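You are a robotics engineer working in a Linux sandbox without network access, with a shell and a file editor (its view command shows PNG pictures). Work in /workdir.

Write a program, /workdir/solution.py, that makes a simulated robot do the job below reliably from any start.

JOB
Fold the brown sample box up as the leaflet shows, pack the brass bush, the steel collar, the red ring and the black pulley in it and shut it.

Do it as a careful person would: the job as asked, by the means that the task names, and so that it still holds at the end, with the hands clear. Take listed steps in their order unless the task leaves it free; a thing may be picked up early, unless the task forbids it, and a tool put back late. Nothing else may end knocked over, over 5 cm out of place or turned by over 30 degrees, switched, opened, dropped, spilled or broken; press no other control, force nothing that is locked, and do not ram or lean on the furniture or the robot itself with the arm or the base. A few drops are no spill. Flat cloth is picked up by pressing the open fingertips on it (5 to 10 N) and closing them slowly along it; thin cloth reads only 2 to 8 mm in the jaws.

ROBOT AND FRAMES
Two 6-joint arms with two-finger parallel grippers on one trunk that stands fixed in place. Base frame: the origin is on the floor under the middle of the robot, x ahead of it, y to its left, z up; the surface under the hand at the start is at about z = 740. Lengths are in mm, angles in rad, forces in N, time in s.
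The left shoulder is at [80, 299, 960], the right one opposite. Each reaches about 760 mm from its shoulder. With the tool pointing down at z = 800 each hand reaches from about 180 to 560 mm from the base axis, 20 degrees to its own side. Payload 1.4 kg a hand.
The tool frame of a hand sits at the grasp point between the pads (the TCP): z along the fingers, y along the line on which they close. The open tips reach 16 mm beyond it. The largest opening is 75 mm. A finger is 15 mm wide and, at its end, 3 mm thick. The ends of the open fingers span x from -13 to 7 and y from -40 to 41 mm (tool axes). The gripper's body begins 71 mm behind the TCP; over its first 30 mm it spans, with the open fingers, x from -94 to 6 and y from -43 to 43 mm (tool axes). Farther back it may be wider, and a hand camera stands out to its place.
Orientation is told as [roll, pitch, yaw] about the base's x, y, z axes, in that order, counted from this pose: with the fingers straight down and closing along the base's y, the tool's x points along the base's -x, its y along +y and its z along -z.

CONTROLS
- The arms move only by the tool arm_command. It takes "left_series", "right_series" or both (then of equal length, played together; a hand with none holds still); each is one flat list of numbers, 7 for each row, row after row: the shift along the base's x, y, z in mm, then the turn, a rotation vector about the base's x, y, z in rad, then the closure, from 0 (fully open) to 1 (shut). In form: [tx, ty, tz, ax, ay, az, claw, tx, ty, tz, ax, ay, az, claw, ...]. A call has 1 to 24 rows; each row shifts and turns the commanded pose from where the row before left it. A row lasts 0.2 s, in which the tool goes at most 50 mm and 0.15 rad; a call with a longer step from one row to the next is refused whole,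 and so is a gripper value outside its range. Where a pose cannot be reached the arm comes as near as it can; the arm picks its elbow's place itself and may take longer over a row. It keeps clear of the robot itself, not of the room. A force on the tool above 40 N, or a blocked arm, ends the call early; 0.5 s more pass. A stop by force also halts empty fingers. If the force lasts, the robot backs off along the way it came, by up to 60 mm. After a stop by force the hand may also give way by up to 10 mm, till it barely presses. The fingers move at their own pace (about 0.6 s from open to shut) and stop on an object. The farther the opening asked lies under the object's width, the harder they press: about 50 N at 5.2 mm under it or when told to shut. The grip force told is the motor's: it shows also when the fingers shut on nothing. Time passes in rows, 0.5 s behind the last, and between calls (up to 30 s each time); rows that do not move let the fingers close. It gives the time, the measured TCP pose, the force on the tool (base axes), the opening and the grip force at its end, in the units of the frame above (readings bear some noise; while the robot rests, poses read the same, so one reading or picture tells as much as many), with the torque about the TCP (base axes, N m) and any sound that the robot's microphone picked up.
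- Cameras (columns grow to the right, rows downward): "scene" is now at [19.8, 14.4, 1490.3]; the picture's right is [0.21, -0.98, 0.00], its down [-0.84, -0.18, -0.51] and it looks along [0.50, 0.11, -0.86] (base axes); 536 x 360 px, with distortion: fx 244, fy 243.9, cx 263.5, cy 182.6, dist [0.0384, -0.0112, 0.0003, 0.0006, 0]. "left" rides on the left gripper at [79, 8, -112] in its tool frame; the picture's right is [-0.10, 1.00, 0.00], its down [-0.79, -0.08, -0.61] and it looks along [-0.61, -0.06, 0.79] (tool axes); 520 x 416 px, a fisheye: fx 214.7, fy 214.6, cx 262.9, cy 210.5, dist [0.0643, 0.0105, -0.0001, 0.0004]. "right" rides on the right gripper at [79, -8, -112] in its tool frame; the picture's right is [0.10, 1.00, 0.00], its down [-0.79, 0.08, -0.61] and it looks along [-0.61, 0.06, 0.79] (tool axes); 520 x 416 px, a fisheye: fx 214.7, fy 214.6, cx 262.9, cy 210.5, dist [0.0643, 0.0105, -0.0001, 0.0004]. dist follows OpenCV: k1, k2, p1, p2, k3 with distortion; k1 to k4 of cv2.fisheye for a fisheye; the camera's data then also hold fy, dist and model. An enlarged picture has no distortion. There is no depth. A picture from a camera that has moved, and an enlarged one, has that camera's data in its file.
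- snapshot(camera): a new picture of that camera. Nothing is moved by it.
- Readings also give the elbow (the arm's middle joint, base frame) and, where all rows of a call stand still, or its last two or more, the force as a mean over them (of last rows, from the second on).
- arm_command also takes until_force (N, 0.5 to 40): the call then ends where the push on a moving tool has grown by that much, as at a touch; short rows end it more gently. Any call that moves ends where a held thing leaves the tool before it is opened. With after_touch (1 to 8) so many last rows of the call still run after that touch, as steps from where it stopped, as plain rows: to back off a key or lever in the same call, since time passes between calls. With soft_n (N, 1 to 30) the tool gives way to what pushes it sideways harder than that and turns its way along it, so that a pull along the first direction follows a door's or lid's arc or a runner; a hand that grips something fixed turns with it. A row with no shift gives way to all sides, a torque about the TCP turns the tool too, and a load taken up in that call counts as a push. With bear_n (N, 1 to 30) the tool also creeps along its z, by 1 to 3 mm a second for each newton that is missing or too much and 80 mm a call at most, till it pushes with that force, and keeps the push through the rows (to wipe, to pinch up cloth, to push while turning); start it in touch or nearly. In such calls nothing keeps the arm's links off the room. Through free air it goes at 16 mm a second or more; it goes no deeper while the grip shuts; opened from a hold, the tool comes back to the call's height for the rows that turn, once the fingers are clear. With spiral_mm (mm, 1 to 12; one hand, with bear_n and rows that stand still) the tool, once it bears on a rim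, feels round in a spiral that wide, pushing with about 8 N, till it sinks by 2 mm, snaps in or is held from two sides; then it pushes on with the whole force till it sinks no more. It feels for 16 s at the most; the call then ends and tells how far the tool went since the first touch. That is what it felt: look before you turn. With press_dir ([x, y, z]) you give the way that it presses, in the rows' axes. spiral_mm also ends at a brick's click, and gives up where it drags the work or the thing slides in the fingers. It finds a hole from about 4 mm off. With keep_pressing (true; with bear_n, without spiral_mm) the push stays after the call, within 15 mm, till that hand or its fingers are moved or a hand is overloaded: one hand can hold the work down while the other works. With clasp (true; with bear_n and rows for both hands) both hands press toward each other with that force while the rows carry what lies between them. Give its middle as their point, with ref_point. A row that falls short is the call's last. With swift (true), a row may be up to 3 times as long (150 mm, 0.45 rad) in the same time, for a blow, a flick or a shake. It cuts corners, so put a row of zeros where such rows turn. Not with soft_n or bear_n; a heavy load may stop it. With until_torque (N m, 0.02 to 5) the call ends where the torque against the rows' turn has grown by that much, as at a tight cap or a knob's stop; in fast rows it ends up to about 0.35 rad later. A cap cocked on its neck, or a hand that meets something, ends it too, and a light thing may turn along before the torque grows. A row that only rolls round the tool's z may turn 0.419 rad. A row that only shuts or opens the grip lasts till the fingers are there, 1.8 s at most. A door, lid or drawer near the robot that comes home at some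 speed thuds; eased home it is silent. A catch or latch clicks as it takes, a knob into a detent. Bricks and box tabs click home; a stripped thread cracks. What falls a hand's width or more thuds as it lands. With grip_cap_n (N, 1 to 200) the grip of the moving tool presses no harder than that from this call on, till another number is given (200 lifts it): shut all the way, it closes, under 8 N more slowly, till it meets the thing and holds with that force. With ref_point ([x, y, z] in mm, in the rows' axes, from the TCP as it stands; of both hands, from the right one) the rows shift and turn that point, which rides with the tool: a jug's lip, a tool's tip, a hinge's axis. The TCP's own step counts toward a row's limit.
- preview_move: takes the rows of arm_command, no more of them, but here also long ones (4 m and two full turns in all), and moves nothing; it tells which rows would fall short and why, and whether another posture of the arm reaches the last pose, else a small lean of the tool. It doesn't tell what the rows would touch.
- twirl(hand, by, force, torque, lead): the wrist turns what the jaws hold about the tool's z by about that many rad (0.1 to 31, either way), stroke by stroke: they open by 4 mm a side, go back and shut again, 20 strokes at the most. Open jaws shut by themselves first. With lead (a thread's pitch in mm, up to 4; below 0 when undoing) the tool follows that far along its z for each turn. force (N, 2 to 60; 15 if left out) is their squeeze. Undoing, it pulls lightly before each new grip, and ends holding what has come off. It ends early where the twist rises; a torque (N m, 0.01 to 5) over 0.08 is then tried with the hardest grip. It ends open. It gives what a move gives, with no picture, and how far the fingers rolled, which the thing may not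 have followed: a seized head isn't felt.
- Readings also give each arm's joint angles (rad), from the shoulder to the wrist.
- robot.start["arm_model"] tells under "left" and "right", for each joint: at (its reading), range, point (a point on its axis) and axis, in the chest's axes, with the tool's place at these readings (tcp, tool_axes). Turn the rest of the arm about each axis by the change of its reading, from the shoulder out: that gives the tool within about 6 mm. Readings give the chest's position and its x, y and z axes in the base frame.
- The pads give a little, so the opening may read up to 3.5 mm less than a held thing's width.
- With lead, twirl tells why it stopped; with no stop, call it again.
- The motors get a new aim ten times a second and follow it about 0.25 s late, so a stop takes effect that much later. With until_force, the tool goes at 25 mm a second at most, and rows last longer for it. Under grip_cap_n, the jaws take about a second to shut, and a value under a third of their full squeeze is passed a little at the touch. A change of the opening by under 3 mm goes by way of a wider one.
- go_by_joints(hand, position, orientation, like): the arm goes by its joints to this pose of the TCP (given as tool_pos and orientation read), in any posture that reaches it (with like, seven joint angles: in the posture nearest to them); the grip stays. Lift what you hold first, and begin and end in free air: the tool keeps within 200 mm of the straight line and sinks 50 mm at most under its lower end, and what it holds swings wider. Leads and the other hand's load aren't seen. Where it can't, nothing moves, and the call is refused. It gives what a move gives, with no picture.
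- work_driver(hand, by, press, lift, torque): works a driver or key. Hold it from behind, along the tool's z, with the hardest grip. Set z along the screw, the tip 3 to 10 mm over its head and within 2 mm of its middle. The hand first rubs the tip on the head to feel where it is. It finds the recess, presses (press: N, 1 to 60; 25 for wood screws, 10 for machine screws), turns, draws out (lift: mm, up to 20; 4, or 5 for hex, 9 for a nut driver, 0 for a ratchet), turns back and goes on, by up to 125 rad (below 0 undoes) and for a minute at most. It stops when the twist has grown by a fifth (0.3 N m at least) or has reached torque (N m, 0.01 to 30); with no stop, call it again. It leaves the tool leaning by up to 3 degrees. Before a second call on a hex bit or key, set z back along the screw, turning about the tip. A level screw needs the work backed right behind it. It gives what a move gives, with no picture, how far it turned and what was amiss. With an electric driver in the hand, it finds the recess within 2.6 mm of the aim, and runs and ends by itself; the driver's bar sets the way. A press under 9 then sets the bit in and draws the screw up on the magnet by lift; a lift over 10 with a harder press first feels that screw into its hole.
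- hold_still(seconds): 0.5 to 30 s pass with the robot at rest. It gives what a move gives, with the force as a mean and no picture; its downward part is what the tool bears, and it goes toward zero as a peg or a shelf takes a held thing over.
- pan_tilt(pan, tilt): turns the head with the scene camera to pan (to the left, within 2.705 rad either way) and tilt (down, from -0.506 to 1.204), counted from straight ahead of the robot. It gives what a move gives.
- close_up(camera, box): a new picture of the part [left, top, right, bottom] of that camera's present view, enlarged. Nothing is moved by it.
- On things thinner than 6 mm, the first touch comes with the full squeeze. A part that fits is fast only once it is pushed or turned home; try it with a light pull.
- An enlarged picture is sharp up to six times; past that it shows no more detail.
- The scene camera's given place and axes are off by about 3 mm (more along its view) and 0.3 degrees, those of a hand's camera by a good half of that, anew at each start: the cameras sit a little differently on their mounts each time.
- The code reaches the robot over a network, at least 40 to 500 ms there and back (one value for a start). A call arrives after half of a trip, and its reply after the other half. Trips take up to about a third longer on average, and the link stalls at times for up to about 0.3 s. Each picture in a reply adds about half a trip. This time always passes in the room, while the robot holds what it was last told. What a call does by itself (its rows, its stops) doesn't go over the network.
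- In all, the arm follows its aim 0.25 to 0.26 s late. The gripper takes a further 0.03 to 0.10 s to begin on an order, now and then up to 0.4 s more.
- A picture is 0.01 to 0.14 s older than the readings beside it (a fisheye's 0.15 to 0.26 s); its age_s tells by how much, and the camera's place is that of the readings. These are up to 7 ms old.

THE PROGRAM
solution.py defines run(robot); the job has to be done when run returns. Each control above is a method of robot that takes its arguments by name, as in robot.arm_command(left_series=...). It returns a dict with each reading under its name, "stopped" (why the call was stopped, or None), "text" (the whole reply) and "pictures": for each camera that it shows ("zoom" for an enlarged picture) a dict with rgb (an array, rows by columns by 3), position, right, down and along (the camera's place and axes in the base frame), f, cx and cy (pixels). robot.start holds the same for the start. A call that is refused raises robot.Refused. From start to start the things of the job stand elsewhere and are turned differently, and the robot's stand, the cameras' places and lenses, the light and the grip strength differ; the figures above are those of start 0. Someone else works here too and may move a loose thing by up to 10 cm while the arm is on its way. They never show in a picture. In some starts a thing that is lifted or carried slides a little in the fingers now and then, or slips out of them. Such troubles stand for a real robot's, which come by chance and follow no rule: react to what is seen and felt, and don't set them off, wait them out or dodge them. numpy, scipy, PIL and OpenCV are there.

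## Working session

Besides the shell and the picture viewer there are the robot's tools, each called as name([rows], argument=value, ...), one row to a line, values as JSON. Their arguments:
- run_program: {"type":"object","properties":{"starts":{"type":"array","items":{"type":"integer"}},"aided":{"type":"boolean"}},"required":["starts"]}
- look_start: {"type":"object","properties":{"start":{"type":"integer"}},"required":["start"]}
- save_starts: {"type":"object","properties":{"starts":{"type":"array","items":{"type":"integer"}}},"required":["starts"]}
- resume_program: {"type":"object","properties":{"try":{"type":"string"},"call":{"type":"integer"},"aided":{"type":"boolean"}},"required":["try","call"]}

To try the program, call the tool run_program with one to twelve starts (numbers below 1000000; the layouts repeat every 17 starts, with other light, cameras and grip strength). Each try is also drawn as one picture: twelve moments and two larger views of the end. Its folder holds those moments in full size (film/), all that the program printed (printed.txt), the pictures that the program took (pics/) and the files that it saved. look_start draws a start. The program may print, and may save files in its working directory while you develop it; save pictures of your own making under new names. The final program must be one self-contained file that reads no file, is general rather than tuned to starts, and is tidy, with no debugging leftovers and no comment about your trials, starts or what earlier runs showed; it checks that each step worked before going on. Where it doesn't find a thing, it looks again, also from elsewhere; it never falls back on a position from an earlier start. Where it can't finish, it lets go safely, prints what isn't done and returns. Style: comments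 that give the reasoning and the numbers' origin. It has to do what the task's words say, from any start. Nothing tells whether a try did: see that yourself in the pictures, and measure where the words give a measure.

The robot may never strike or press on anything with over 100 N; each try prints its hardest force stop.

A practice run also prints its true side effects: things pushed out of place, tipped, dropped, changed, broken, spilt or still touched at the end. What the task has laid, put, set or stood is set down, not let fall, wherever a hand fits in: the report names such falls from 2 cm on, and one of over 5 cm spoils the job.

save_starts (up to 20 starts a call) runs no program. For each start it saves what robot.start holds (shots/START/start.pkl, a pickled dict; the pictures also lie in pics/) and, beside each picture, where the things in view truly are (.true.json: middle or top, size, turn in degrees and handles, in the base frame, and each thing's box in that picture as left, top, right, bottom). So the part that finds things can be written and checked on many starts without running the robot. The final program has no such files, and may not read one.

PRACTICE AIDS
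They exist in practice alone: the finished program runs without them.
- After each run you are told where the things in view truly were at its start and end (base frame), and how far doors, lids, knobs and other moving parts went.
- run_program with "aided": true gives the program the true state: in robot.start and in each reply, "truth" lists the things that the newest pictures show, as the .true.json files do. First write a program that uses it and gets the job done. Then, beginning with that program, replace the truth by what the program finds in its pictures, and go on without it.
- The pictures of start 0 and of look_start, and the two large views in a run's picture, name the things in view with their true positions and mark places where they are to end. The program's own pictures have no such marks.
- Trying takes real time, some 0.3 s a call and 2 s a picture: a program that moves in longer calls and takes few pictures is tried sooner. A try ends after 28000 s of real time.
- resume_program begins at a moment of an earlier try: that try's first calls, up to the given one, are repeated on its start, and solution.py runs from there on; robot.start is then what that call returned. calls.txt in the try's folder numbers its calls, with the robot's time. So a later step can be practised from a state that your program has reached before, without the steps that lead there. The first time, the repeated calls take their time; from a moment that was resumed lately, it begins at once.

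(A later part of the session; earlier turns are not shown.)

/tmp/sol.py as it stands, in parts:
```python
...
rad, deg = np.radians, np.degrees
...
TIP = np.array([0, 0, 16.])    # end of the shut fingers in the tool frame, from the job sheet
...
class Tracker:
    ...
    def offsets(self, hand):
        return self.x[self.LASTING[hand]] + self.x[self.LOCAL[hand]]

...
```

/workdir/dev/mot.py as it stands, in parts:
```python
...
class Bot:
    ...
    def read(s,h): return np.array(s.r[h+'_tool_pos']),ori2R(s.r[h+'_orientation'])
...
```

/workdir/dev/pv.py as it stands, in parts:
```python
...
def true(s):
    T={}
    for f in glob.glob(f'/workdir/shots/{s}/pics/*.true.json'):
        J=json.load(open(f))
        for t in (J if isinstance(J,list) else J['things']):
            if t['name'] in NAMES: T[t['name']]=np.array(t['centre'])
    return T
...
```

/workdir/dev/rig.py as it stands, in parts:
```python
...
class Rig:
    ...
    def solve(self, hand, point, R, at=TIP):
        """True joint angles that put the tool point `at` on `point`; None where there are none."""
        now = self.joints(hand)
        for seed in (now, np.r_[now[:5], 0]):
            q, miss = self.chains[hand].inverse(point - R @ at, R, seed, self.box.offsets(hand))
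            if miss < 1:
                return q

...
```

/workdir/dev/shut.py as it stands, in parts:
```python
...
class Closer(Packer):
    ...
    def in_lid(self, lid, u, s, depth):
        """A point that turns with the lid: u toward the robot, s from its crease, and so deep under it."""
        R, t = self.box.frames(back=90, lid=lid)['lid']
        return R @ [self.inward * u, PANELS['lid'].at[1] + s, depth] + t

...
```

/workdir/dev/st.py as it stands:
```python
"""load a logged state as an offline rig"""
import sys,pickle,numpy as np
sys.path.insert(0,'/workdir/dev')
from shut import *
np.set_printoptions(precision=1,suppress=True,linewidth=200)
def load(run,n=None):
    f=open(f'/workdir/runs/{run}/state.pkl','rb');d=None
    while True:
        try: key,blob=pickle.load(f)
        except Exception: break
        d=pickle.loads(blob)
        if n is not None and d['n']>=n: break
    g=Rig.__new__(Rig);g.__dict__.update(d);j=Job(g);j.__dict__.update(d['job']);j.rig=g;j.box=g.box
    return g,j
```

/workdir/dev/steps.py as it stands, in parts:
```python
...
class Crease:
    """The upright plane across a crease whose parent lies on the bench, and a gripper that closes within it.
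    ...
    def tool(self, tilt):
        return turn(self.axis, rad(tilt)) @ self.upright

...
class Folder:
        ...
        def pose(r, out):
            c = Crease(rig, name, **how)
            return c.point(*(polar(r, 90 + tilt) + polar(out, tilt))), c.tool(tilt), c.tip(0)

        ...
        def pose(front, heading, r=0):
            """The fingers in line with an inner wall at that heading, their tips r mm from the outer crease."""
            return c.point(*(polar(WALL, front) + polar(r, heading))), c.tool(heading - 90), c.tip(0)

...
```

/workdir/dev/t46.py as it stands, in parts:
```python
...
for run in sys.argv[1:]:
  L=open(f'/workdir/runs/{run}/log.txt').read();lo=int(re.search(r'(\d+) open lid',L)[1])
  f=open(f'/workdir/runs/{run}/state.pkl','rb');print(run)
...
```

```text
truly, at the start (base frame, mm): brown sample box middle [420.0, 141.0, 741.0], turned 160.0 degrees; brass bush middle [537.0, 473.0, 750.0], turned -142.0 degrees; brown sample box inside top [419.0, 139.0, 743.0], turned 160.0 degrees; steel collar middle [467.0, -186.0, 748.0], turned 2.0 degrees; red ring middle [365.0, -230.0, 749.0], turned 121.0 degrees; black pulley middle [430.0, 438.0, 749.0], turned -95.0 degrees; brown sample box right lid wing middle [254.0, -11.0, 741.0], turned to 0.0 degrees (shut 90.0, open 0.0); brown sample box lid middle [354.0, -44.0, 741.0], turned to 0.0 degrees (shut 90.0, open 0.0); brown sample box lid flap middle [323.0, -130.0, 741.0], turned to 0.0 degrees (shut 90.0, open 0.0); brown sample box right back ear middle [277.0, 85.0, 741.0], turned to 0.0 degrees (shut 90.0, open 0.0); brown sample box back wall middle [386.0, 46.0, 741.0], turned to -0.0 degrees (shut 90.0, open 0.0); brown sample box left lid wing middle [452.0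, -82.0, 741.0], turned to 0.0 degrees (shut 90.0, open 0.0); brown sample box right side middle [311.0, 180.0, 741.0], turned to 0.0 degrees (shut 90.0, open 0.0); brown sample box left back ear middle [495.0, 8.0, 741.0], turned to 0.0 degrees (shut 90.0, open 0.0); brown sample box left side middle [529.0, 102.0, 741.0], turned to 0.0 degrees (shut 90.0, open 0.0); brown sample box right front ear middle [346.0, 276.0, 741.0], turned to -0.0 degrees (shut 90.0, open 0.0)
truly, at the end (base frame, mm): brown sample box inside top [390.0, 9.0, 743.0], turned 177.0 degrees; brown sample box wall top middle [394.0, 85.0, 790.0], turned to 79.7 degrees (shut 90.0, open 0.0); brown sample box front wall middle [394.0, 88.0, 766.0], turned to 89.5 degrees (shut 90.0, open 0.0); brown sample box inner wall middle [393.0, 81.0, 767.0], turned to 99.3 degrees (shut 90.0, open 0.0); brown sample box back wall middle [386.0, -65.0, 766.0], turned to 90.5 degrees (shut 90.0, open 0.0); brown sample box right side middle [298.0, 16.0, 766.0], turned to 89.5 degrees (shut 90.0, open 0.0); brown sample box right lid wing middle [302.0, 14.0, 768.0], turned to 87.8 degrees (shut 90.0, open 0.0); brown sample box lid middle [389.0, 7.0, 786.0], turned to 92.2 degrees (shut 90.0, open 0.0); brown sample box left side middle [481.0, 6.0, 766.0], turned to 89.5 degrees (shut 90.0, open 0.0); box leaflet middle [688.0, 137.0, 873.0], turned -89.0 degrees
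truly, parts that move: brown sample box right lid wing turns from 90 (shut) to 0 (open) degrees: 0 at the start, 0 to 138.6 on the way, 87.8 at the end; brown sample box lid turns from 90 (shut) to 0 (open) degrees: 0 at the start, -1.7 to 92.2 on the way, 92.2 at the end; brown sample box lid flap turns from 90 (shut) to 0 (open) degrees: 0 at the start, 0 to 139.2 on the way, 88.1 at the end; brown sample box right back ear turns from 90 (shut) to 0 (open) degrees: 0 at the start, -5.6 to 135.5 on the way, 90.3 at the end; brown sample box back wall turns from 90 (shut) to 0 (open) degrees: -0 at the start, -3.2 to 90.5 on the way, 90.5 at the end; brown sample box left lid wing turns from 90 (shut) to 0 (open) degrees: 0 at the start, 0 to 138.8 on the way, 87.8 at the end; brown sample box right side turns from 90 (shut) to 0 (open) degrees: 0 at the start, 0 to 138.4 on the way, 89.5 at the end; brown sample box left back ear turns from 90 (shut) to 0 (open) degrees: 0 at the start, -6.1 to 134.9 on the way, 90.3 at the end
The box is folded, packed and shut.

start 260: the program ran to its end; ended at 1527 s after 829 calls; force stops 0; side effects: none; picture: runs/100_start260/film.png
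truly, at the start (base frame, mm): brown sample box middle [451.0, -155.0, 741.0], turned -14.0 degrees; brass bush middle [575.0, 259.0, 750.0], turned 77.0 degrees; brown sample box inside top [452.0, -153.0, 743.0], turned -14.0 degrees; steel collar middle [345.0, -394.0, 748.0], turned -113.0 degrees; red ring middle [648.0, -283.0, 749.0], turned -94.0 degrees; black pulley middle [490.0, 239.0, 749.0], turned 95.0 degrees; brown sample box left front ear middle [314.0, -227.0, 741.0], turned to -0.0 degrees (shut 90.0, open 0.0); brown sample box left side middle [339.0, -127.0, 741.0], turned to 0.0 degrees (shut 90.0, open 0.0); brown sample box front wall middle [427.0, -253.0, 741.0], turned to -0.0 degrees (shut 90.0, open 0.0); brown sample box wall top middle [420.0, -279.0, 741.0], turned to -0.0 degrees (shut 90.0, open 0.0); brown sample box inner wall middle [414.0, -306.0, 741.0], turned to 0.0 degrees (shut 90.0, open 0.0); brown sample box left back ear middle [363.0, -30.0, 741.0], turned to 0.0 degrees (shut 90.0, open 0.0); brown sample box right front ear middle [539.0, -282.0, 741.0], turned to -0.0 degrees (shut 90.0, open 0.0); brown sample box back wall middle [476.0, -57.0, 741.0], turned to -0.0 degrees (shut 90.0, open 0.0); brown sample box right side middle [563.0, -183.0, 741.0], turned to 0.0 degrees (shut 90.0, open 0.0); brown sample box right back ear middle [587.0, -86.0, 741.0], turned to 0.0 degrees (shut 90.0, open 0.0)
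truly, at the end (base frame, mm): brown sample box middle [428.0, -4.0, 741.0], turned 1.0 degrees; brass bush middle [392.0, 28.0, 753.0], turned -12.0 degrees; brown sample box inside top [428.0, -3.0, 743.0], turned 1.0 degrees; steel collar middle [460.0, -37.0, 751.0], turned -8.0 degrees; red ring middle [391.0, -38.0, 752.0], turned -10.0 degrees; black pulley middle [455.0, 27.0, 752.0], turned 11.0 degrees; brown sample box left lid wing middle [336.0, 121.0, 849.0], turned to 79.4 degrees (shut 90.0, open 0.0); brown sample box lid flap middle [426.0, 150.0, 916.0], turned to 77.4 degrees (shut 90.0, open 0.0); brown sample box lid middle [426.0, 137.0, 839.0], turned to 25.3 degrees (shut 90.0, open 0.0); brown sample box wall top middle [429.0, -78.0, 790.0], turned to 78.9 degrees (shut 90.0, open 0.0); brown sample box left back ear middle [362.0, 71.0, 766.0], turned to 84.6 degrees (shut 90.0, open 0.0); brown sample box front wall middle [429.0, -81.0, 766.0], turned to 89.5 degrees (shut 90.0, open 0.0); brown sample box inner wall middle [429.0, -74.0, 767.0], turned to 100.1 degrees (shut 90.0, open 0.0); brown sample box right lid wing middle [517.0, 123.0, 849.0], turned to 79.0 degrees (shut 90.0, open 0.0); brown sample box back wall middle [427.0, 90.0, 757.0], turned to 41.1 degrees (shut 90.0, open 0.0); brown sample box left side middle [336.0, -5.0, 766.0], turned to 88.6 degrees (shut 90.0, open 0.0)
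truly, parts that move: brown sample box left front ear turns from 90 (shut) to 0 (open) degrees: -0 at the start, -4.1 to 137.5 on the way, 89.6 at the end; brown sample box left side turns from 90 (shut) to 0 (open) degrees: 0 at the start, 0 to 137.4 on the way, 88.6 at the end; brown sample box front wall turns from 90 (shut) to 0 (open) degrees: -0 at the start, -0.3 to 91.8 on the way, 89.5 at the end; brown sample box wall top turns from 90 (shut) to 0 (open) degrees: -0 at the start, -0.1 to 97.2 on the way, 78.9 at the end; brown sample box inner wall turns from 90 (shut) to 0 (open) degrees: 0 at the start, 0 to 108.2 on the way, 100.1 at the end; brown sample box left back ear turns from 90 (shut) to 0 (open) degrees: 0 at the start, -4.2 to 136.3 on the way, 84.6 at the end; brown sample box right front ear turns from 90 (shut) to 0 (open) degrees: -0 at the start, -4.8 to 137.5 on the way, 89.6 at the end; brown sample box back wall turns from 90 (shut) to 0 (open) degrees: -0 at the start, -2.6 to 90.5 on the way, 41.1 at the end
Stopped (the right hand does not reach [522. -89. 873.]). Not done: shutting the lid.

start 261: the program ran to its end; ended at 1224 s after 728 calls; force stops 0; side effects: none; picture: runs/100_start261/film.png
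truly, at the start (base frame, mm): brown sample box middle [472.0, -99.0, 741.0], turned 176.0 degrees; brass bush middle [430.0, 256.0, 750.0], turned 109.0 degrees; brown sample box inside top [472.0, -101.0, 743.0], turned 176.0 degrees; steel collar middle [669.0, -344.0, 748.0], turned -65.0 degrees; red ring middle [498.0, -455.0, 749.0], turned 100.0 degrees; black pulley middle [582.0, 360.0, 749.0], turned 106.0 degrees; brown sample box right front ear middle [365.0, 12.0, 741.0], turned to -0.0 degrees (shut 90.0, open 0.0); brown sample box right back ear middle [349.0, -190.0, 741.0], turned to 0.0 degrees (shut 90.0, open 0.0); brown sample box inner wall middle [484.0, 56.0, 741.0], turned to 0.0 degrees (shut 90.0, open 0.0); brown sample box wall top middle [482.0, 29.0, 741.0], turned to -0.0 degrees (shut 90.0, open 0.0); brown sample box right side middle [356.0, -90.0, 741.0], turned to 0.0 degrees (shut 90.0, open 0.0); brown sample box front wall middle [480.0, 1.0, 741.0], turned to -0.0 degrees (shut 90.0, open 0.0); brown sample box right lid wing middle [351.0, -290.0, 741.0], turned to 0.0 degrees (shut 90.0, open 0.0); brown sample box back wall middle [464.0, -200.0, 741.0], turned to -0.0 degrees (shut 90.0, open 0.0); brown sample box lid middle [457.0, -295.0, 741.0], turned to 0.0 degrees (shut 90.0, open 0.0); brown sample box left front ear middle [595.0, -6.0, 741.0], turned to -0.0 degrees (shut 90.0, open 0.0)
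truly, at the end (base frame, mm): brown sample box inside top [399.0, 15.0, 743.0], turned 178.0 degrees; brown sample box wall top middle [401.0, 91.0, 790.0], turned to 80.2 degrees (shut 90.0, open 0.0); brown sample box front wall middle [401.0, 94.0, 766.0], turned to 89.5 degrees (shut 90.0, open 0.0); brown sample box inner wall middle [401.0, 87.0, 767.0], turned to 98.8 degrees (shut 90.0, open 0.0); brown sample box back wall middle [396.0, -59.0, 766.0], turned to 90.5 degrees (shut 90.0, open 0.0); brown sample box right side middle [307.0, 20.0, 766.0], turned to 89.5 degrees (shut 90.0, open 0.0); brown sample box right lid wing middle [311.0, 18.0, 768.0], turned to 87.8 degrees (shut 90.0, open 0.0); brown sample box lid middle [399.0, 13.0, 786.0], turned to 92.1 degrees (shut 90.0, open 0.0); brown sample box left side middle [490.0, 14.0, 766.0], turned to 89.5 degrees (shut 90.0, open 0.0)
truly, parts that move: brown sample box right front ear turns from 90 (shut) to 0 (open) degrees: -0 at the start, -4.2 to 136.9 on the way, 89.6 at the end; brown sample box right back ear turns from 90 (shut) to 0 (open) degrees: 0 at the start, -4.4 to 135.7 on the way, 91.3 at the end; brown sample box inner wall turns from 90 (shut) to 0 (open) degrees: 0 at the start, 0 to 108.7 on the way, 98.8 at the end; brown sample box wall top turns from 90 (shut) to 0 (open) degrees: -0 at the start, -0.2 to 98 on the way, 80.2 at the end; brown sample box right side turns from 90 (shut) to 0 (open) degrees: 0 at the start, 0 to 137.5 on the way, 89.5 at the end; brown sample box front wall turns from 90 (shut) to 0 (open) degrees: -0 at the start, -0.3 to 92.2 on the way, 89.5 at the end; brown sample box right lid wing turns from 90 (shut) to 0 (open) degrees: 0 at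 the start, 0 to 138.5 on the way, 87.8 at the end; brown sample box back wall turns from 90 (shut) to 0 (open) degrees: -0 at the start, -2.5 to 90.6 on the way, 90.5 at the end
The box is folded, packed and shut.

start 262: the program ran to its end; ended at 1200 s after 639 calls; force stops 0; side effects: none; picture: runs/100_start262/film.png
truly, at the start (base frame, mm): brown sample box middle [399.0, -6.0, 741.0], turned 162.0 degrees; brass bush middle [635.0, 208.0, 750.0], turned -150.0 degrees; brown sample box inside top [399.0, -8.0, 743.0], turned 162.0 degrees; steel collar middle [315.0, -366.0, 748.0], turned -100.0 degrees; red ring middle [278.0, -453.0, 749.0], turned -47.0 degrees; black pulley middle [450.0, 275.0, 749.0], turned 121.0 degrees; brown sample box lid middle [339.0, -193.0, 741.0], turned to 0.0 degrees (shut 90.0, open 0.0); brown sample box back wall middle [368.0, -102.0, 741.0], turned to -0.0 degrees (shut 90.0, open 0.0); brown sample box lid flap middle [312.0, -280.0, 741.0], turned to 0.0 degrees (shut 90.0, open 0.0); brown sample box left lid wing middle [439.0, -228.0, 741.0], turned to 0.0 degrees (shut 90.0, open 0.0); brown sample box right lid wing middle [238.0, -164.0, 741.0], turned to 0.0 degrees (shut 90.0, open 0.0); brown sample box left back ear middle [479.0, -137.0, 741.0], turned to 0.0 degrees (shut 90.0, open 0.0); brown sample box right back ear middle [259.0, -66.0, 741.0], turned to 0.0 degrees (shut 90.0, open 0.0); brown sample box left side middle [509.0, -42.0, 741.0], turned to 0.0 degrees (shut 90.0, open 0.0); brown sample box right side middle [289.0, 29.0, 741.0], turned to 0.0 degrees (shut 90.0, open 0.0); brown sample box front wall middle [430.0, 90.0, 741.0], turned to -0.0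 degrees (shut 90.0, open 0.0)
truly, at the end (base frame, mm): brown sample box inside top [407.0, 15.0, 743.0], turned 174.0 degrees; brown sample box wall top middle [416.0, 89.0, 790.0], turned to 79.5 degrees (shut 90.0, open 0.0); brown sample box front wall middle [416.0, 93.0, 766.0], turned to 89.5 degrees (shut 90.0, open 0.0); brown sample box inner wall middle [415.0, 86.0, 767.0], turned to 99.5 degrees (shut 90.0, open 0.0); brown sample box back wall middle [399.0, -59.0, 766.0], turned to 90.5 degrees (shut 90.0, open 0.0); brown sample box right side middle [317.0, 27.0, 766.0], turned to 89.6 degrees (shut 90.0, open 0.0); brown sample box right lid wing middle [320.0, 24.0, 768.0], turned to 87.8 degrees (shut 90.0, open 0.0); brown sample box lid middle [407.0, 12.0, 786.0], turned to 92.1 degrees (shut 90.0, open 0.0); brown sample box left side middle [499.0, 6.0, 766.0], turned to 89.6 degrees (shut 90.0, open 0.0)
truly, parts that move: brown sample box lid turns from 90 (shut) to 0 (open) degrees: 0 at the start, -1.9 to 92.1 on the way, 92.1 at the end; brown sample box back wall turns from 90 (shut) to 0 (open) degrees: -0 at the start, -1.7 to 90.6 on the way, 90.5 at the end; brown sample box lid flap turns from 90 (shut) to 0 (open) degrees: 0 at the start, 0 to 139.5 on the way, 88.2 at the end; brown sample box left lid wing turns from 90 (shut) to 0 (open) degrees: 0 at the start, 0 to 140.5 on the way, 87.8 at the end; brown sample box right lid wing turns from 90 (shut) to 0 (open) degrees: 0 at the start, 0 to 138.3 on the way, 87.8 at the end; brown sample box left back ear turns from 90 (shut) to 0 (open) degrees: 0 at the start, -5.3 to 136.2 on the way, 92 at the end; brown sample box right back ear turns from 90 (shut) to 0 (open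) degrees: 0 at the start, -5.8 to 134.9 on the way, 92 at the end; brown sample box left side turns from 90 (shut) to 0 (open) degrees: 0 at the start, 0 to 138.1 on the way, 89.6 at the end
The box is folded, packed and shut.

start 263: the program ran to its end; ended at 1103 s after 694 calls; force stops 1, the hardest at 40 N; side effects: none; picture: runs/100_start263/film.png
truly, at the start (base frame, mm): brown sample box middle [317.0, 218.0, 741.0], turned 179.0 degrees; brass bush middle [292.0, 491.0, 750.0], turned -33.0 degrees; brown sample box inside top [317.0, 217.0, 743.0], turned 179.0 degrees; steel collar middle [443.0, -172.0, 748.0], turned -105.0 degrees; red ring middle [325.0, -188.0, 749.0], turned -96.0 degrees; black pulley middle [549.0, 380.0, 749.0], turned -53.0 degrees; brown sample box lid middle [312.0, 22.0, 741.0], turned to 0.0 degrees (shut 90.0, open 0.0); brown sample box right lid wing middle [207.0, 22.0, 741.0], turned to 0.0 degrees (shut 90.0, open 0.0); brown sample box back wall middle [314.0, 118.0, 741.0], turned to -0.0 degrees (shut 90.0, open 0.0); brown sample box right back ear middle [199.0, 121.0, 741.0], turned to 0.0 degrees (shut 90.0, open 0.0); brown sample box lid flap middle [310.0, -69.0, 741.0], turned to 0.0 degrees (shut 90.0, open 0.0); brown sample box front wall middle [319.0, 319.0, 741.0], turned to -0.0 degrees (shut 90.0, open 0.0); brown sample box left lid wing middle [417.0, 17.0, 741.0], turned to 0.0 degrees (shut 90.0, open 0.0); brown sample box wall top middle [320.0, 346.0, 741.0], turned to -0.0 degrees (shut 90.0, open 0.0); brown sample box inner wall middle [320.0, 373.0, 741.0], turned to 0.0 degrees (shut 90.0, open 0.0); brown sample box left back ear middle [430.0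, 115.0, 741.0], turned to 0.0 degrees (shut 90.0, open 0.0)
truly, at the end (base frame, mm): brown sample box inside top [394.0, 6.0, 743.0], turned 178.0 degrees; brown sample box wall top middle [396.0, 82.0, 790.0], turned to 79.7 degrees (shut 90.0, open 0.0); brown sample box front wall middle [396.0, 85.0, 766.0], turned to 89.5 degrees (shut 90.0, open 0.0); brown sample box inner wall middle [396.0, 78.0, 767.0], turned to 99.3 degrees (shut 90.0, open 0.0); brown sample box back wall middle [391.0, -68.0, 766.0], turned to 90.5 degrees (shut 90.0, open 0.0); brown sample box right side middle [302.0, 11.0, 766.0], turned to 89.5 degrees (shut 90.0, open 0.0); brown sample box right lid wing middle [306.0, 8.0, 768.0], turned to 87.8 degrees (shut 90.0, open 0.0); brown sample box lid middle [394.0, 4.0, 786.0], turned to 92.2 degrees (shut 90.0, open 0.0); brown sample box left side middle [485.0, 5.0, 766.0], turned to 89.5 degrees (shut 90.0, open 0.0); box leaflet middle [714.0, 170.0, 873.0], turned -90.0 degrees
truly, parts that move: brown sample box lid turns from 90 (shut) to 0 (open) degrees: 0 at the start, -1.8 to 92.2 on the way, 92.2 at the end; brown sample box right lid wing turns from 90 (shut) to 0 (open) degrees: 0 at the start, 0 to 138.9 on the way, 87.8 at the end; brown sample box back wall turns from 90 (shut) to 0 (open) degrees: -0 at the start, -1.2 to 90.5 on the way, 90.5 at the end; brown sample box right back ear turns from 90 (shut) to 0 (open) degrees: 0 at the start, -5.2 to 135.1 on the way, 90.8 at the end; brown sample box lid flap turns from 90 (shut) to 0 (open) degrees: 0 at the start, 0 to 140.1 on the way, 88.2 at the end; brown sample box front wall turns from 90 (shut) to 0 (open) degrees: -0 at the start, -0.2 to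 91.7 on the way, 89.5 at the end; brown sample box left lid wing turns from 90 (shut) to 0 (open) degrees: 0 at the start, 0 to 138.1 on the way, 87.8 at the end; brown sample box wall top turns from 90 (shut) to 0 (open) degrees: -0 at the start, -0.5 to 97.4 on the way, 79.7 at the end
The box is folded, packed and shut.

start 264: the program ran to its end; ended at 1376 s after 680 calls; force stops 1, the hardest at 40 N; side effects: none; picture: runs/100_start264/film.png
truly, at the start (base frame, mm): brown sample box middle [445.0, 135.0, 741.0], turned 178.0 degrees; brass bush middle [498.0, 405.0, 750.0], turned -80.0 degrees; brown sample box inside top [445.0, 133.0, 743.0], turned 178.0 degrees; steel collar middle [605.0, -277.0, 748.0], turned -62.0 degrees; red ring middle [363.0, -305.0, 749.0], turned 108.0 degrees; black pulley middle [575.0, 349.0, 749.0], turned -104.0 degrees; brown sample box right front ear middle [332.0, 240.0, 741.0], turned to -0.0 degrees (shut 90.0, open 0.0); brown sample box inner wall middle [449.0, 290.0, 741.0], turned to 0.0 degrees (shut 90.0, open 0.0); brown sample box lid flap middle [437.0, -152.0, 741.0], turned to 0.0 degrees (shut 90.0, open 0.0); brown sample box wall top middle [448.0, 263.0, 741.0], turned to -0.0 degrees (shut 90.0, open 0.0); brown sample box front wall middle [448.0, 235.0, 741.0], turned to -0.0 degrees (shut 90.0, open 0.0); brown sample box right side middle [329.0, 138.0, 741.0], turned to 0.0 degrees (shut 90.0, open 0.0)
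truly, at the end (base frame, mm): brown sample box inside top [389.0, 16.0, 743.0], turned 178.0 degrees; brown sample box wall top middle [391.0, 91.0, 790.0], turned to 79.2 degrees (shut 90.0, open 0.0); brown sample box front wall middle [392.0, 94.0, 766.0], turned to 89.5 degrees (shut 90.0, open 0.0); brown sample box inner wall middle [391.0, 87.0, 767.0], turned to 99.8 degrees (shut 90.0, open 0.0); brown sample box back wall middle [386.0, -59.0, 766.0], turned to 90.5 degrees (shut 90.0, open 0.0); brown sample box right side middle [297.0, 21.0, 766.0], turned to 89.5 degrees (shut 90.0, open 0.0); brown sample box right lid wing middle [301.0, 18.0, 768.0], turned to 87.8 degrees (shut 90.0, open 0.0); brown sample box lid middle [389.0, 13.0, 786.0], turned to 92.1 degrees (shut 90.0, open 0.0); brown sample box left side middle [481.0, 15.0, 766.0], turned to 89.5 degrees (shut 90.0, open 0.0)
truly, parts that move: brown sample box right front ear turns from 90 (shut) to 0 (open) degrees: -0 at the start, -4.5 to 137.9 on the way, 89.6 at the end; brown sample box inner wall turns from 90 (shut) to 0 (open) degrees: 0 at the start, 0 to 109.9 on the way, 99.8 at the end; brown sample box lid flap turns from 90 (shut) to 0 (open) degrees: 0 at the start, 0 to 138.6 on the way, 88.2 at the end; brown sample box wall top turns from 90 (shut) to 0 (open) degrees: -0 at the start, -0.2 to 93.9 on the way, 79.2 at the end; brown sample box front wall turns from 90 (shut) to 0 (open) degrees: -0 at the start, -0.8 to 91.7 on the way, 89.5 at the end; brown sample box right side turns from 90 (shut) to 0 (open) degrees: 0 at the start, 0 to 137.7 on the way, 89.5 at the end; brown sample box right lid wing turns from 90 (shut) to 0 (open) degrees: 0 at the start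, 0 to 136.5 on the way, 87.8 at the end; brown sample box left front ear turns from 90 (shut) to 0 (open) degrees: -0 at the start, -8 to 136.3 on the way, 89.6 at the end
The box is folded, packed and shut.

start 265: the program ran to its end; ended at 1327 s after 674 calls; force stops 0; side effects: none; picture: runs/100_start265/film.png
truly, at the start (base frame, mm): brown sample box middle [325.0, 171.0, 741.0], turned 160.0 degrees; brass bush middle [602.0, 380.0, 750.0], turned 170.0 degrees; brown sample box inside top [324.0, 169.0, 743.0], turned 160.0 degrees; steel collar middle [348.0, -210.0, 748.0], turned -79.0 degrees; red ring middle [425.0, -268.0, 749.0], turned -60.0 degrees; black pulley middle [412.0, 460.0, 749.0], turned 145.0 degrees; brown sample box lid middle [257.0, -14.0, 741.0], turned to 0.0 degrees (shut 90.0, open 0.0); brown sample box inner wall middle [378.0, 316.0, 741.0], turned to 0.0 degrees (shut 90.0, open 0.0); brown sample box wall top middle [369.0, 291.0, 741.0], turned to -0.0 degrees (shut 90.0, open 0.0); brown sample box front wall middle [359.0, 265.0, 741.0], turned to -0.0 degrees (shut 90.0, open 0.0); brown sample box back wall middle [290.0, 76.0, 741.0], turned to -0.0 degrees (shut 90.0, open 0.0); brown sample box left lid wing middle [355.0, -53.0, 741.0], turned to 0.0 degrees (shut 90.0, open 0.0); brown sample box lid flap middle [226.0, -99.0, 741.0], turned to 0.0 degrees (shut 90.0, open 0.0); brown sample box right front ear middle [252.0, 307.0, 741.0], turned to -0.0 degrees (shut 90.0, open 0.0); brown sample box right lid wing middle [157.0, 20.0, 741.0], turned to 0.0 degrees (shut 90.0, open 0.0); brown sample box left back ear middle [399.0, 37.0, 741.0], turned to 0.0 degrees (shut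 90.0, open 0.0)
truly, at the end (base frame, mm): brown sample box wall top middle [414.0, 88.0, 790.0], turned to 79.9 degrees (shut 90.0, open 0.0); brown sample box front wall middle [415.0, 92.0, 766.0], turned to 89.5 degrees (shut 90.0, open 0.0); brown sample box inner wall middle [414.0, 84.0, 767.0], turned to 99.1 degrees (shut 90.0, open 0.0); brown sample box back wall middle [399.0, -61.0, 766.0], turned to 90.5 degrees (shut 90.0, open 0.0); brown sample box right side middle [315.0, 25.0, 766.0], turned to 89.5 degrees (shut 90.0, open 0.0); brown sample box right lid wing middle [319.0, 22.0, 768.0], turned to 87.8 degrees (shut 90.0, open 0.0); brown sample box lid middle [406.0, 11.0, 786.0], turned to 92.2 degrees (shut 90.0, open 0.0); brown sample box left side middle [498.0, 5.0, 766.0], turned to 89.5 degrees (shut 90.0, open 0.0); box leaflet middle [643.0, 104.0, 873.0], turned -91.0 degrees; stores carton middle [733.0, -362.0, 787.0], turned -87.0 degrees
truly, parts that move: brown sample box lid turns from 90 (shut) to 0 (open) degrees: 0 at the start, -1.8 to 92.2 on the way, 92.2 at the end; brown sample box inner wall turns from 90 (shut) to 0 (open) degrees: 0 at the start, 0 to 109.3 on the way, 99.1 at the end; brown sample box wall top turns from 90 (shut) to 0 (open) degrees: -0 at the start, -0.2 to 97.3 on the way, 79.9 at the end; brown sample box front wall turns from 90 (shut) to 0 (open) degrees: -0 at the start, -1 to 91.7 on the way, 89.5 at the end; brown sample box back wall turns from 90 (shut) to 0 (open) degrees: -0 at the start, -1.6 to 90.5 on the way, 90.5 at the end; brown sample box left lid wing turns from 90 (shut) to 0 (open) degrees: 0 at the start, 0 to 138.6 on the way, 87.8 at the end; brown sample box lid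 flap turns from 90 (shut) to 0 (open) degrees: 0 at the start, 0 to 138.2 on the way, 88.2 at the end; brown sample box right front ear turns from 90 (shut) to 0 (open) degrees: -0 at the start, -6 to 137.2 on the way, 89.6 at the end
The box is folded, packed and shut.

start 266: the program ran to its end; ended at 1188 s after 626 calls; force stops 0; side effects: none; picture: runs/100_start266/film.png
truly, at the start (base frame, mm): brown sample box middle [439.0, -64.0, 741.0], turned 21.0 degrees; brass bush middle [475.0, 361.0, 750.0], turned -2.0 degrees; brown sample box inside top [438.0, -62.0, 743.0], turned 21.0 degrees; steel collar middle [533.0, -351.0, 748.0], turned -146.0 degrees; red ring middle [325.0, -337.0, 749.0], turned 52.0 degrees; black pulley middle [552.0, 215.0, 749.0], turned -129.0 degrees; brown sample box left front ear middle [367.0, -201.0, 741.0], turned to -0.0 degrees (shut 90.0, open 0.0); brown sample box left side middle [331.0, -105.0, 741.0], turned to 0.0 degrees (shut 90.0, open 0.0); brown sample box front wall middle [474.0, -158.0, 741.0], turned to -0.0 degrees (shut 90.0, open 0.0); brown sample box wall top middle [484.0, -184.0, 741.0], turned to -0.0 degrees (shut 90.0, open 0.0); brown sample box inner wall middle [493.0, -209.0, 741.0], turned to 0.0 degrees (shut 90.0, open 0.0); brown sample box left back ear middle [296.0, -11.0, 741.0], turned to 0.0 degrees (shut 90.0, open 0.0); brown sample box back wall middle [404.0, 30.0, 741.0], turned to -0.0 degrees (shut 90.0, open 0.0); brown sample box right front ear middle [583.0, -119.0, 741.0], turned to -0.0 degrees (shut 90.0, open 0.0); brown sample box right side middle [547.0, -23.0, 741.0], turned to 0.0 degrees (shut 90.0, open 0.0); brown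 sample box lid flap middle [338.0, 205.0, 741.0], turned to 0.0 degrees (shut 90.0, open 0.0)
truly, at the end (base frame, mm): brown sample box middle [393.0, -9.0, 741.0], turned 1.0 degrees; brown sample box inside top [393.0, -7.0, 743.0], turned 1.0 degrees; brown sample box wall top middle [394.0, -82.0, 790.0], turned to 80.1 degrees (shut 90.0, open 0.0); brown sample box left back ear middle [327.0, 64.0, 766.0], turned to 90.0 degrees (shut 90.0, open 0.0); brown sample box front wall middle [394.0, -85.0, 766.0], turned to 89.5 degrees (shut 90.0, open 0.0); brown sample box inner wall middle [394.0, -78.0, 767.0], turned to 98.9 degrees (shut 90.0, open 0.0); brown sample box back wall middle [392.0, 68.0, 766.0], turned to 90.5 degrees (shut 90.0, open 0.0); brown sample box left side middle [301.0, -10.0, 766.0], turned to 89.5 degrees (shut 90.0, open 0.0); brown sample box left lid wing middle [305.0, -8.0, 768.0], turned to 87.8 degrees (shut 90.0, open 0.0); brown sample box lid middle [393.0, -4.0, 786.0], turned to 92.2 degrees (shut 90.0, open 0.0); brown sample box right side middle [485.0, -7.0, 766.0], turned to 89.5 degrees (shut 90.0, open 0.0)
truly, parts that move: brown sample box left front ear turns from 90 (shut) to 0 (open) degrees: -0 at the start, -4.8 to 137.6 on the way, 89.7 at the end; brown sample box left side turns from 90 (shut) to 0 (open) degrees: 0 at the start, 0 to 137.9 on the way, 89.5 at the end; brown sample box front wall turns from 90 (shut) to 0 (open) degrees: -0 at the start, -0.5 to 90.8 on the way, 89.5 at the end; brown sample box wall top turns from 90 (shut) to 0 (open) degrees: -0 at the start, -0.2 to 97.2 on the way, 80.1 at the end; brown sample box inner wall turns from 90 (shut) to 0 (open) degrees: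 0 at the start, 0 to 108.8 on the way, 98.9 at the end; brown sample box left back ear turns from 90 (shut) to 0 (open) degrees: 0 at the start, -4.9 to 135.3 on the way, 90 at the end; brown sample box back wall turns from 90 (shut) to 0 (open) degrees: -0 at the start, -1.3 to 90.5 on the way, 90.5 at the end; brown sample box right front ear turns from 90 (shut) to 0 (open) degrees: -0 at the start, -5.3 to 138 on the way, 89.6 at the end
The box is folded, packed and shut.

start 267: the program ran to its end; ended at 1046 s after 655 calls; force stops 0; side effects: none; picture: runs/100_start267/film.png
truly, at the start (base frame, mm): brown sample box middle [492.0, 115.0, 741.0], turned 167.0 degrees; brass bush middle [693.0, 298.0, 750.0], turned 97.0 degrees; brown sample box inside top [492.0, 113.0, 743.0], turned 167.0 degrees; steel collar middle [492.0, -300.0, 748.0], turned 174.0 degrees; red ring middle [340.0, -250.0, 749.0], turned -98.0 degrees; black pulley middle [354.0, 354.0, 749.0], turned -39.0 degrees; brown sample box right lid wing middle [344.0, -55.0, 741.0], turned to 0.0 degrees (shut 90.0, open 0.0); brown sample box right front ear middle [403.0, 241.0, 741.0], turned to -0.0 degrees (shut 90.0, open 0.0); brown sample box right side middle [380.0, 142.0, 741.0], turned to 0.0 degrees (shut 90.0, open 0.0); brown sample box right back ear middle [357.0, 44.0, 741.0], turned to 0.0 degrees (shut 90.0, open 0.0); brown sample box lid middle [447.0, -76.0, 741.0], turned to 0.0 degrees (shut 90.0, open 0.0); brown sample box front wall middle [515.0, 213.0, 741.0], turned to -0.0 degrees (shut 90.0, open 0.0); brown sample box lid flap middle [426.0, -164.0, 741.0], turned to 0.0 degrees (shut 90.0, open 0.0); brown sample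 box wall top middle [522.0, 240.0, 741.0], turned to -0.0 degrees (shut 90.0, open 0.0); brown sample box inner wall middle [528.0, 266.0, 741.0], turned to 0.0 degrees (shut 90.0, open 0.0); brown sample box back wall middle [469.0, 17.0, 741.0], turned to -0.0 degrees (shut 90.0, open 0.0)
truly, at the end (base frame, mm): brown sample box wall top middle [403.0, 82.0, 790.0], turned to 79.8 degrees (shut 90.0, open 0.0); brown sample box front wall middle [404.0, 85.0, 766.0], turned to 89.5 degrees (shut 90.0, open 0.0); brown sample box inner wall middle [403.0, 78.0, 767.0], turned to 99.2 degrees (shut 90.0, open 0.0); brown sample box back wall middle [396.0, -68.0, 766.0], turned to 90.5 degrees (shut 90.0, open 0.0); brown sample box right side middle [308.0, 13.0, 766.0], turned to 89.5 degrees (shut 90.0, open 0.0); brown sample box right lid wing middle [312.0, 11.0, 768.0], turned to 87.8 degrees (shut 90.0, open 0.0); brown sample box lid middle [400.0, 4.0, 786.0], turned to 92.2 degrees (shut 90.0, open 0.0); brown sample box left side middle [491.0, 4.0, 766.0], turned to 89.5 degrees (shut 90.0, open 0.0)
truly, parts that move: brown sample box right lid wing turns from 90 (shut) to 0 (open) degrees: 0 at the start, 0 to 139.1 on the way, 87.8 at the end; brown sample box right front ear turns from 90 (shut) to 0 (open) degrees: -0 at the start, -3.8 to 137.3 on the way, 89.6 at the end; brown sample box right side turns from 90 (shut) to 0 (open) degrees: 0 at the start, 0 to 137.3 on the way, 89.5 at the end; brown sample box right back ear turns from 90 (shut) to 0 (open) degrees: 0 at the start, -4 to 135.4 on the way, 90 at the end; brown sample box lid turns from 90 (shut) to 0 (open) degrees: 0 at the start, -1.7 to 92.2 on the way, 92.2 at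 the end; brown sample box front wall turns from 90 (shut) to 0 (open) degrees: -0 at the start, -0.4 to 90.1 on the way, 89.5 at the end; brown sample box lid flap turns from 90 (shut) to 0 (open) degrees: 0 at the start, 0 to 139.1 on the way, 88.1 at the end; brown sample box wall top turns from 90 (shut) to 0 (open) degrees: -0 at the start, -0.1 to 97.8 on the way, 79.8 at the end
The box is folded, packed and shut.
```

```bash
cd /workdir/dev
cat > /tmp/t.py <<'EOF'
from st import *
import glob,re
for run in ('097_start243','097_start237','097_start236','099_start244','094_start215'):
    try: L=open(f'/workdir/runs/{run}/log.txt').read()
    except Exception: continue
    n=int(re.findall(r'!! (\d+) == shut',L)[0])
    g,j=load(run,n+12);h=j.lead
    print(run,h,'edge',j.edge,'middle',j.middle[0],'pose',j.box.pose[:2],'offs',deg(j.box.offsets(h)))
    print('   ',re.findall(r'box (\d+,-?\d+,\d+)',L[L.index('== shut'):]))
    for x in (390,405,420,435):
        j.box.x[0]=x
        R=Crease(g,'front',-X).tool(-50);edge=TIP+[6,0,-2];o=[]
        for p in (j.in_lid(36,-115,140,90),j.in_lid(36,-115,110,35),j.in_lid(36,-108,88,22),j.in_lid(58,-112,88,22),j.in_lid(58,-112,180,15)):
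            q=g.solve(h,p,R,edge)
            if q is None: o.append(('X',p.round()));continue
            lo,hi=g.chains[h].range.T+j.box.offsets(h);m=np.minimum(q-lo,hi-q);o.append((int(m.argmin())+1,round(float(m.min()),2)))
        print('  ',x,o)
EOF
PYTHONPATH=.:$PYTHONPATH python3 /tmp/t.py; cd ..; python3 - <<'EOF'
import json,glob
for s in (2,10,8,4,14):
    for f in glob.glob(f'shots/{s}/pics/*.true.json')+glob.glob(f'shots/{s}/*.true.json'):
        d=json.load(open(f));d=d if isinstance(d,list) else d.get('things',d)
        r=[t.get('centre') for t in d if 'leaflet' in t['name']]
        if r: print(s,r);break
EOF
grep -n "" runs/100_start260/calls.txt | tail -3; ls runs/100_start260/pics | grep png | tail -42 | tr '\n' ' '
```

```text
097_start243 right edge 260.0 middle 388.0 pose [386.5 -13.7] offs [-1.5 -0.   0.4  0.6 -0.2 -0.3]
    ['387,-14,359', '387,-14,359', '387,-15,359', '387,-13,359', '390,-19,1', '391,-18,1', '390,-19,1', '390,-19,1']
   390 [(4, 0.66), (5, 0.71), (5, 0.73), (5, 0.71), (4, 0.6)]
   405 [(4, 0.59), (4, 0.68), (5, 0.72), (5, 0.71), (4, 0.52)]
   420 [(4, 0.49), (4, 0.57), (4, 0.68), (5, 0.71), (4, 0.42)]
   435 [(4, 0.32), ('X', array([550., -32., 858.])), (3, 0.42), (3, 0.48), (4, 0.23)]
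097_start237 left edge 200.0 middle 388.0 pose [387.3   7. ] offs [ 0.1  0.1 -0.1 -0.3 -0.3 -1. ]
    ['388,7,180', '387,7,180', '390,10,180', '389,7,180', '395,14,176', '397,14,175', '397,15,175', '397,15,175']
   390 [(4, 0.64), (5, 0.71), (5, 0.73), (5, 0.72), (4, 0.57)]
   405 [(4, 0.55), (4, 0.64), (5, 0.72), (5, 0.71), (4, 0.49)]
   420 [(4, 0.44), (4, 0.52), (4, 0.63), (4, 0.68), (4, 0.38)]
   435 [('X', array([550.,  86., 850.])), ('X', array([550.,  24., 858.])), (3, 0.21), (3, 0.33), ('X', array([547.,  91., 873.]))]
097_start236 left edge 302.0 middle 390.0 pose [387.9   5.6] offs [ 0.6 -0.1  0.5 -1.9 -0.3  1.5]
    ['388,5,182', '388,6,182', '388,6,182', '389,5,182', '393,10,179', '395,10,178', '396,10,178', '396,10,178']
   390 [(4, 0.68), (5, 0.72), (5, 0.74), (5, 0.73), (4, 0.61)]
   405 [(4, 0.61), (4, 0.69), (5, 0.74), (5, 0.72), (4, 0.54)]
   420 [(4, 0.52), (4, 0.58), (4, 0.68), (5, 0.72), (4, 0.45)]
   435 [(4, 0.39), (3, 0.34), (3, 0.5), (3, 0.56), (4, 0.32)]
099_start244 left edge 304.0 middle 392.0 pose [392.4   7.7] offs [ 0.9 -0.5  1.3 -3.6  1.  -0.8]
    ['393,9,183', '392,8,183', '391,8,183', '394,6,182', '393,10,181', '393,9,181', '392,9,182', '392,9,182']
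   390 [(4, 0.66), (5, 0.7), (5, 0.72), (5, 0.7), (4, 0.6)]
   405 [(4, 0.59), (4, 0.67), (5, 0.71), (5, 0.7), (4, 0.53)]
   420 [(4, 0.51), (4, 0.58), (4, 0.68), (5, 0.7), (4, 0.44)]
   435 [(4, 0.39), (4, 0.42), (3, 0.54), (3, 0.59), (4, 0.33)]
094_start215 right edge 210.0 middle 388.0 pose [384.   -7.2] offs [-0.2  0.1 -0.   0.9 -0.1  1. ]
    ['385,-6,0', '384,-7,0', '384,-8,0', '386,-7,1', '390,-12,4', '390,-12,4', '390,-11,4', '390,-11,4']
   390 [(4, 0.64), (5, 0.71), (5, 0.72), (5, 0.71), (4, 0.57)]
   405 [(4, 0.55), (4, 0.64), (5, 0.72), (5, 0.71), (4, 0.49)]
   420 [(4, 0.44), (4, 0.51), (4, 0.63), (3, 0.67), (4, 0.37)]
   435 [('X', array([550., -85., 850.])), ('X', array([550., -23., 858.])), ('X', array([543.,   0., 848.])), (3, 0.21), ('X', array([547., -91., 873.]))]
827:827 1525.6 s snapshot
828:828 1526.2 s snapshot
829:829 1526.8 s snapshot
690_left.png 698_left.png 702_right.png 706_left.png 708_right.png 717_left.png 723_right.png 731_right.png 735_right.png 752_scene.png 753_left.png 754_right.png 756_left.png 758_right.png 763_left.png 769_left.png 775_right.png 776_scene.png 777_right.png 784_right.png 795_scene.png 796_left.png 797_right.png 799_left.png 801_right.png 806_left.png 812_left.png 818_right.png 826_right.png 838_scene.png 839_left.png 840_right.png 842_left.png 844_right.png 849_left.png 855_left.png 861_right.png 869_right.png 873_right.png 890_scene.png 891_left.png 892_right.png 
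```

```bash
cd /workdir; ls; cmp solution.py dev/solution_100.py && echo same; ls runs | tail -20; ls runs/100_start260; wc -l runs/100_start260/calls.txt; cat runs/100_start260/printed.txt | tail -30
```

```text
dev
pics
runs
shots
solution.py
start0
v
same
098_start249
098_start250
098_start251
098_start252
098_start253
098_start254
098_start255
099_start244
100_start256
100_start257
100_start258
100_start259
100_start260
100_start261
100_start262
100_start263
100_start264
100_start265
100_start266
100_start267
calls.txt
film
film.png
pics
printed.txt
solution.py
829 runs/100_start260/calls.txt
Stopped (the right hand does not reach [522. -89. 873.]). Not done: shutting the lid.
```

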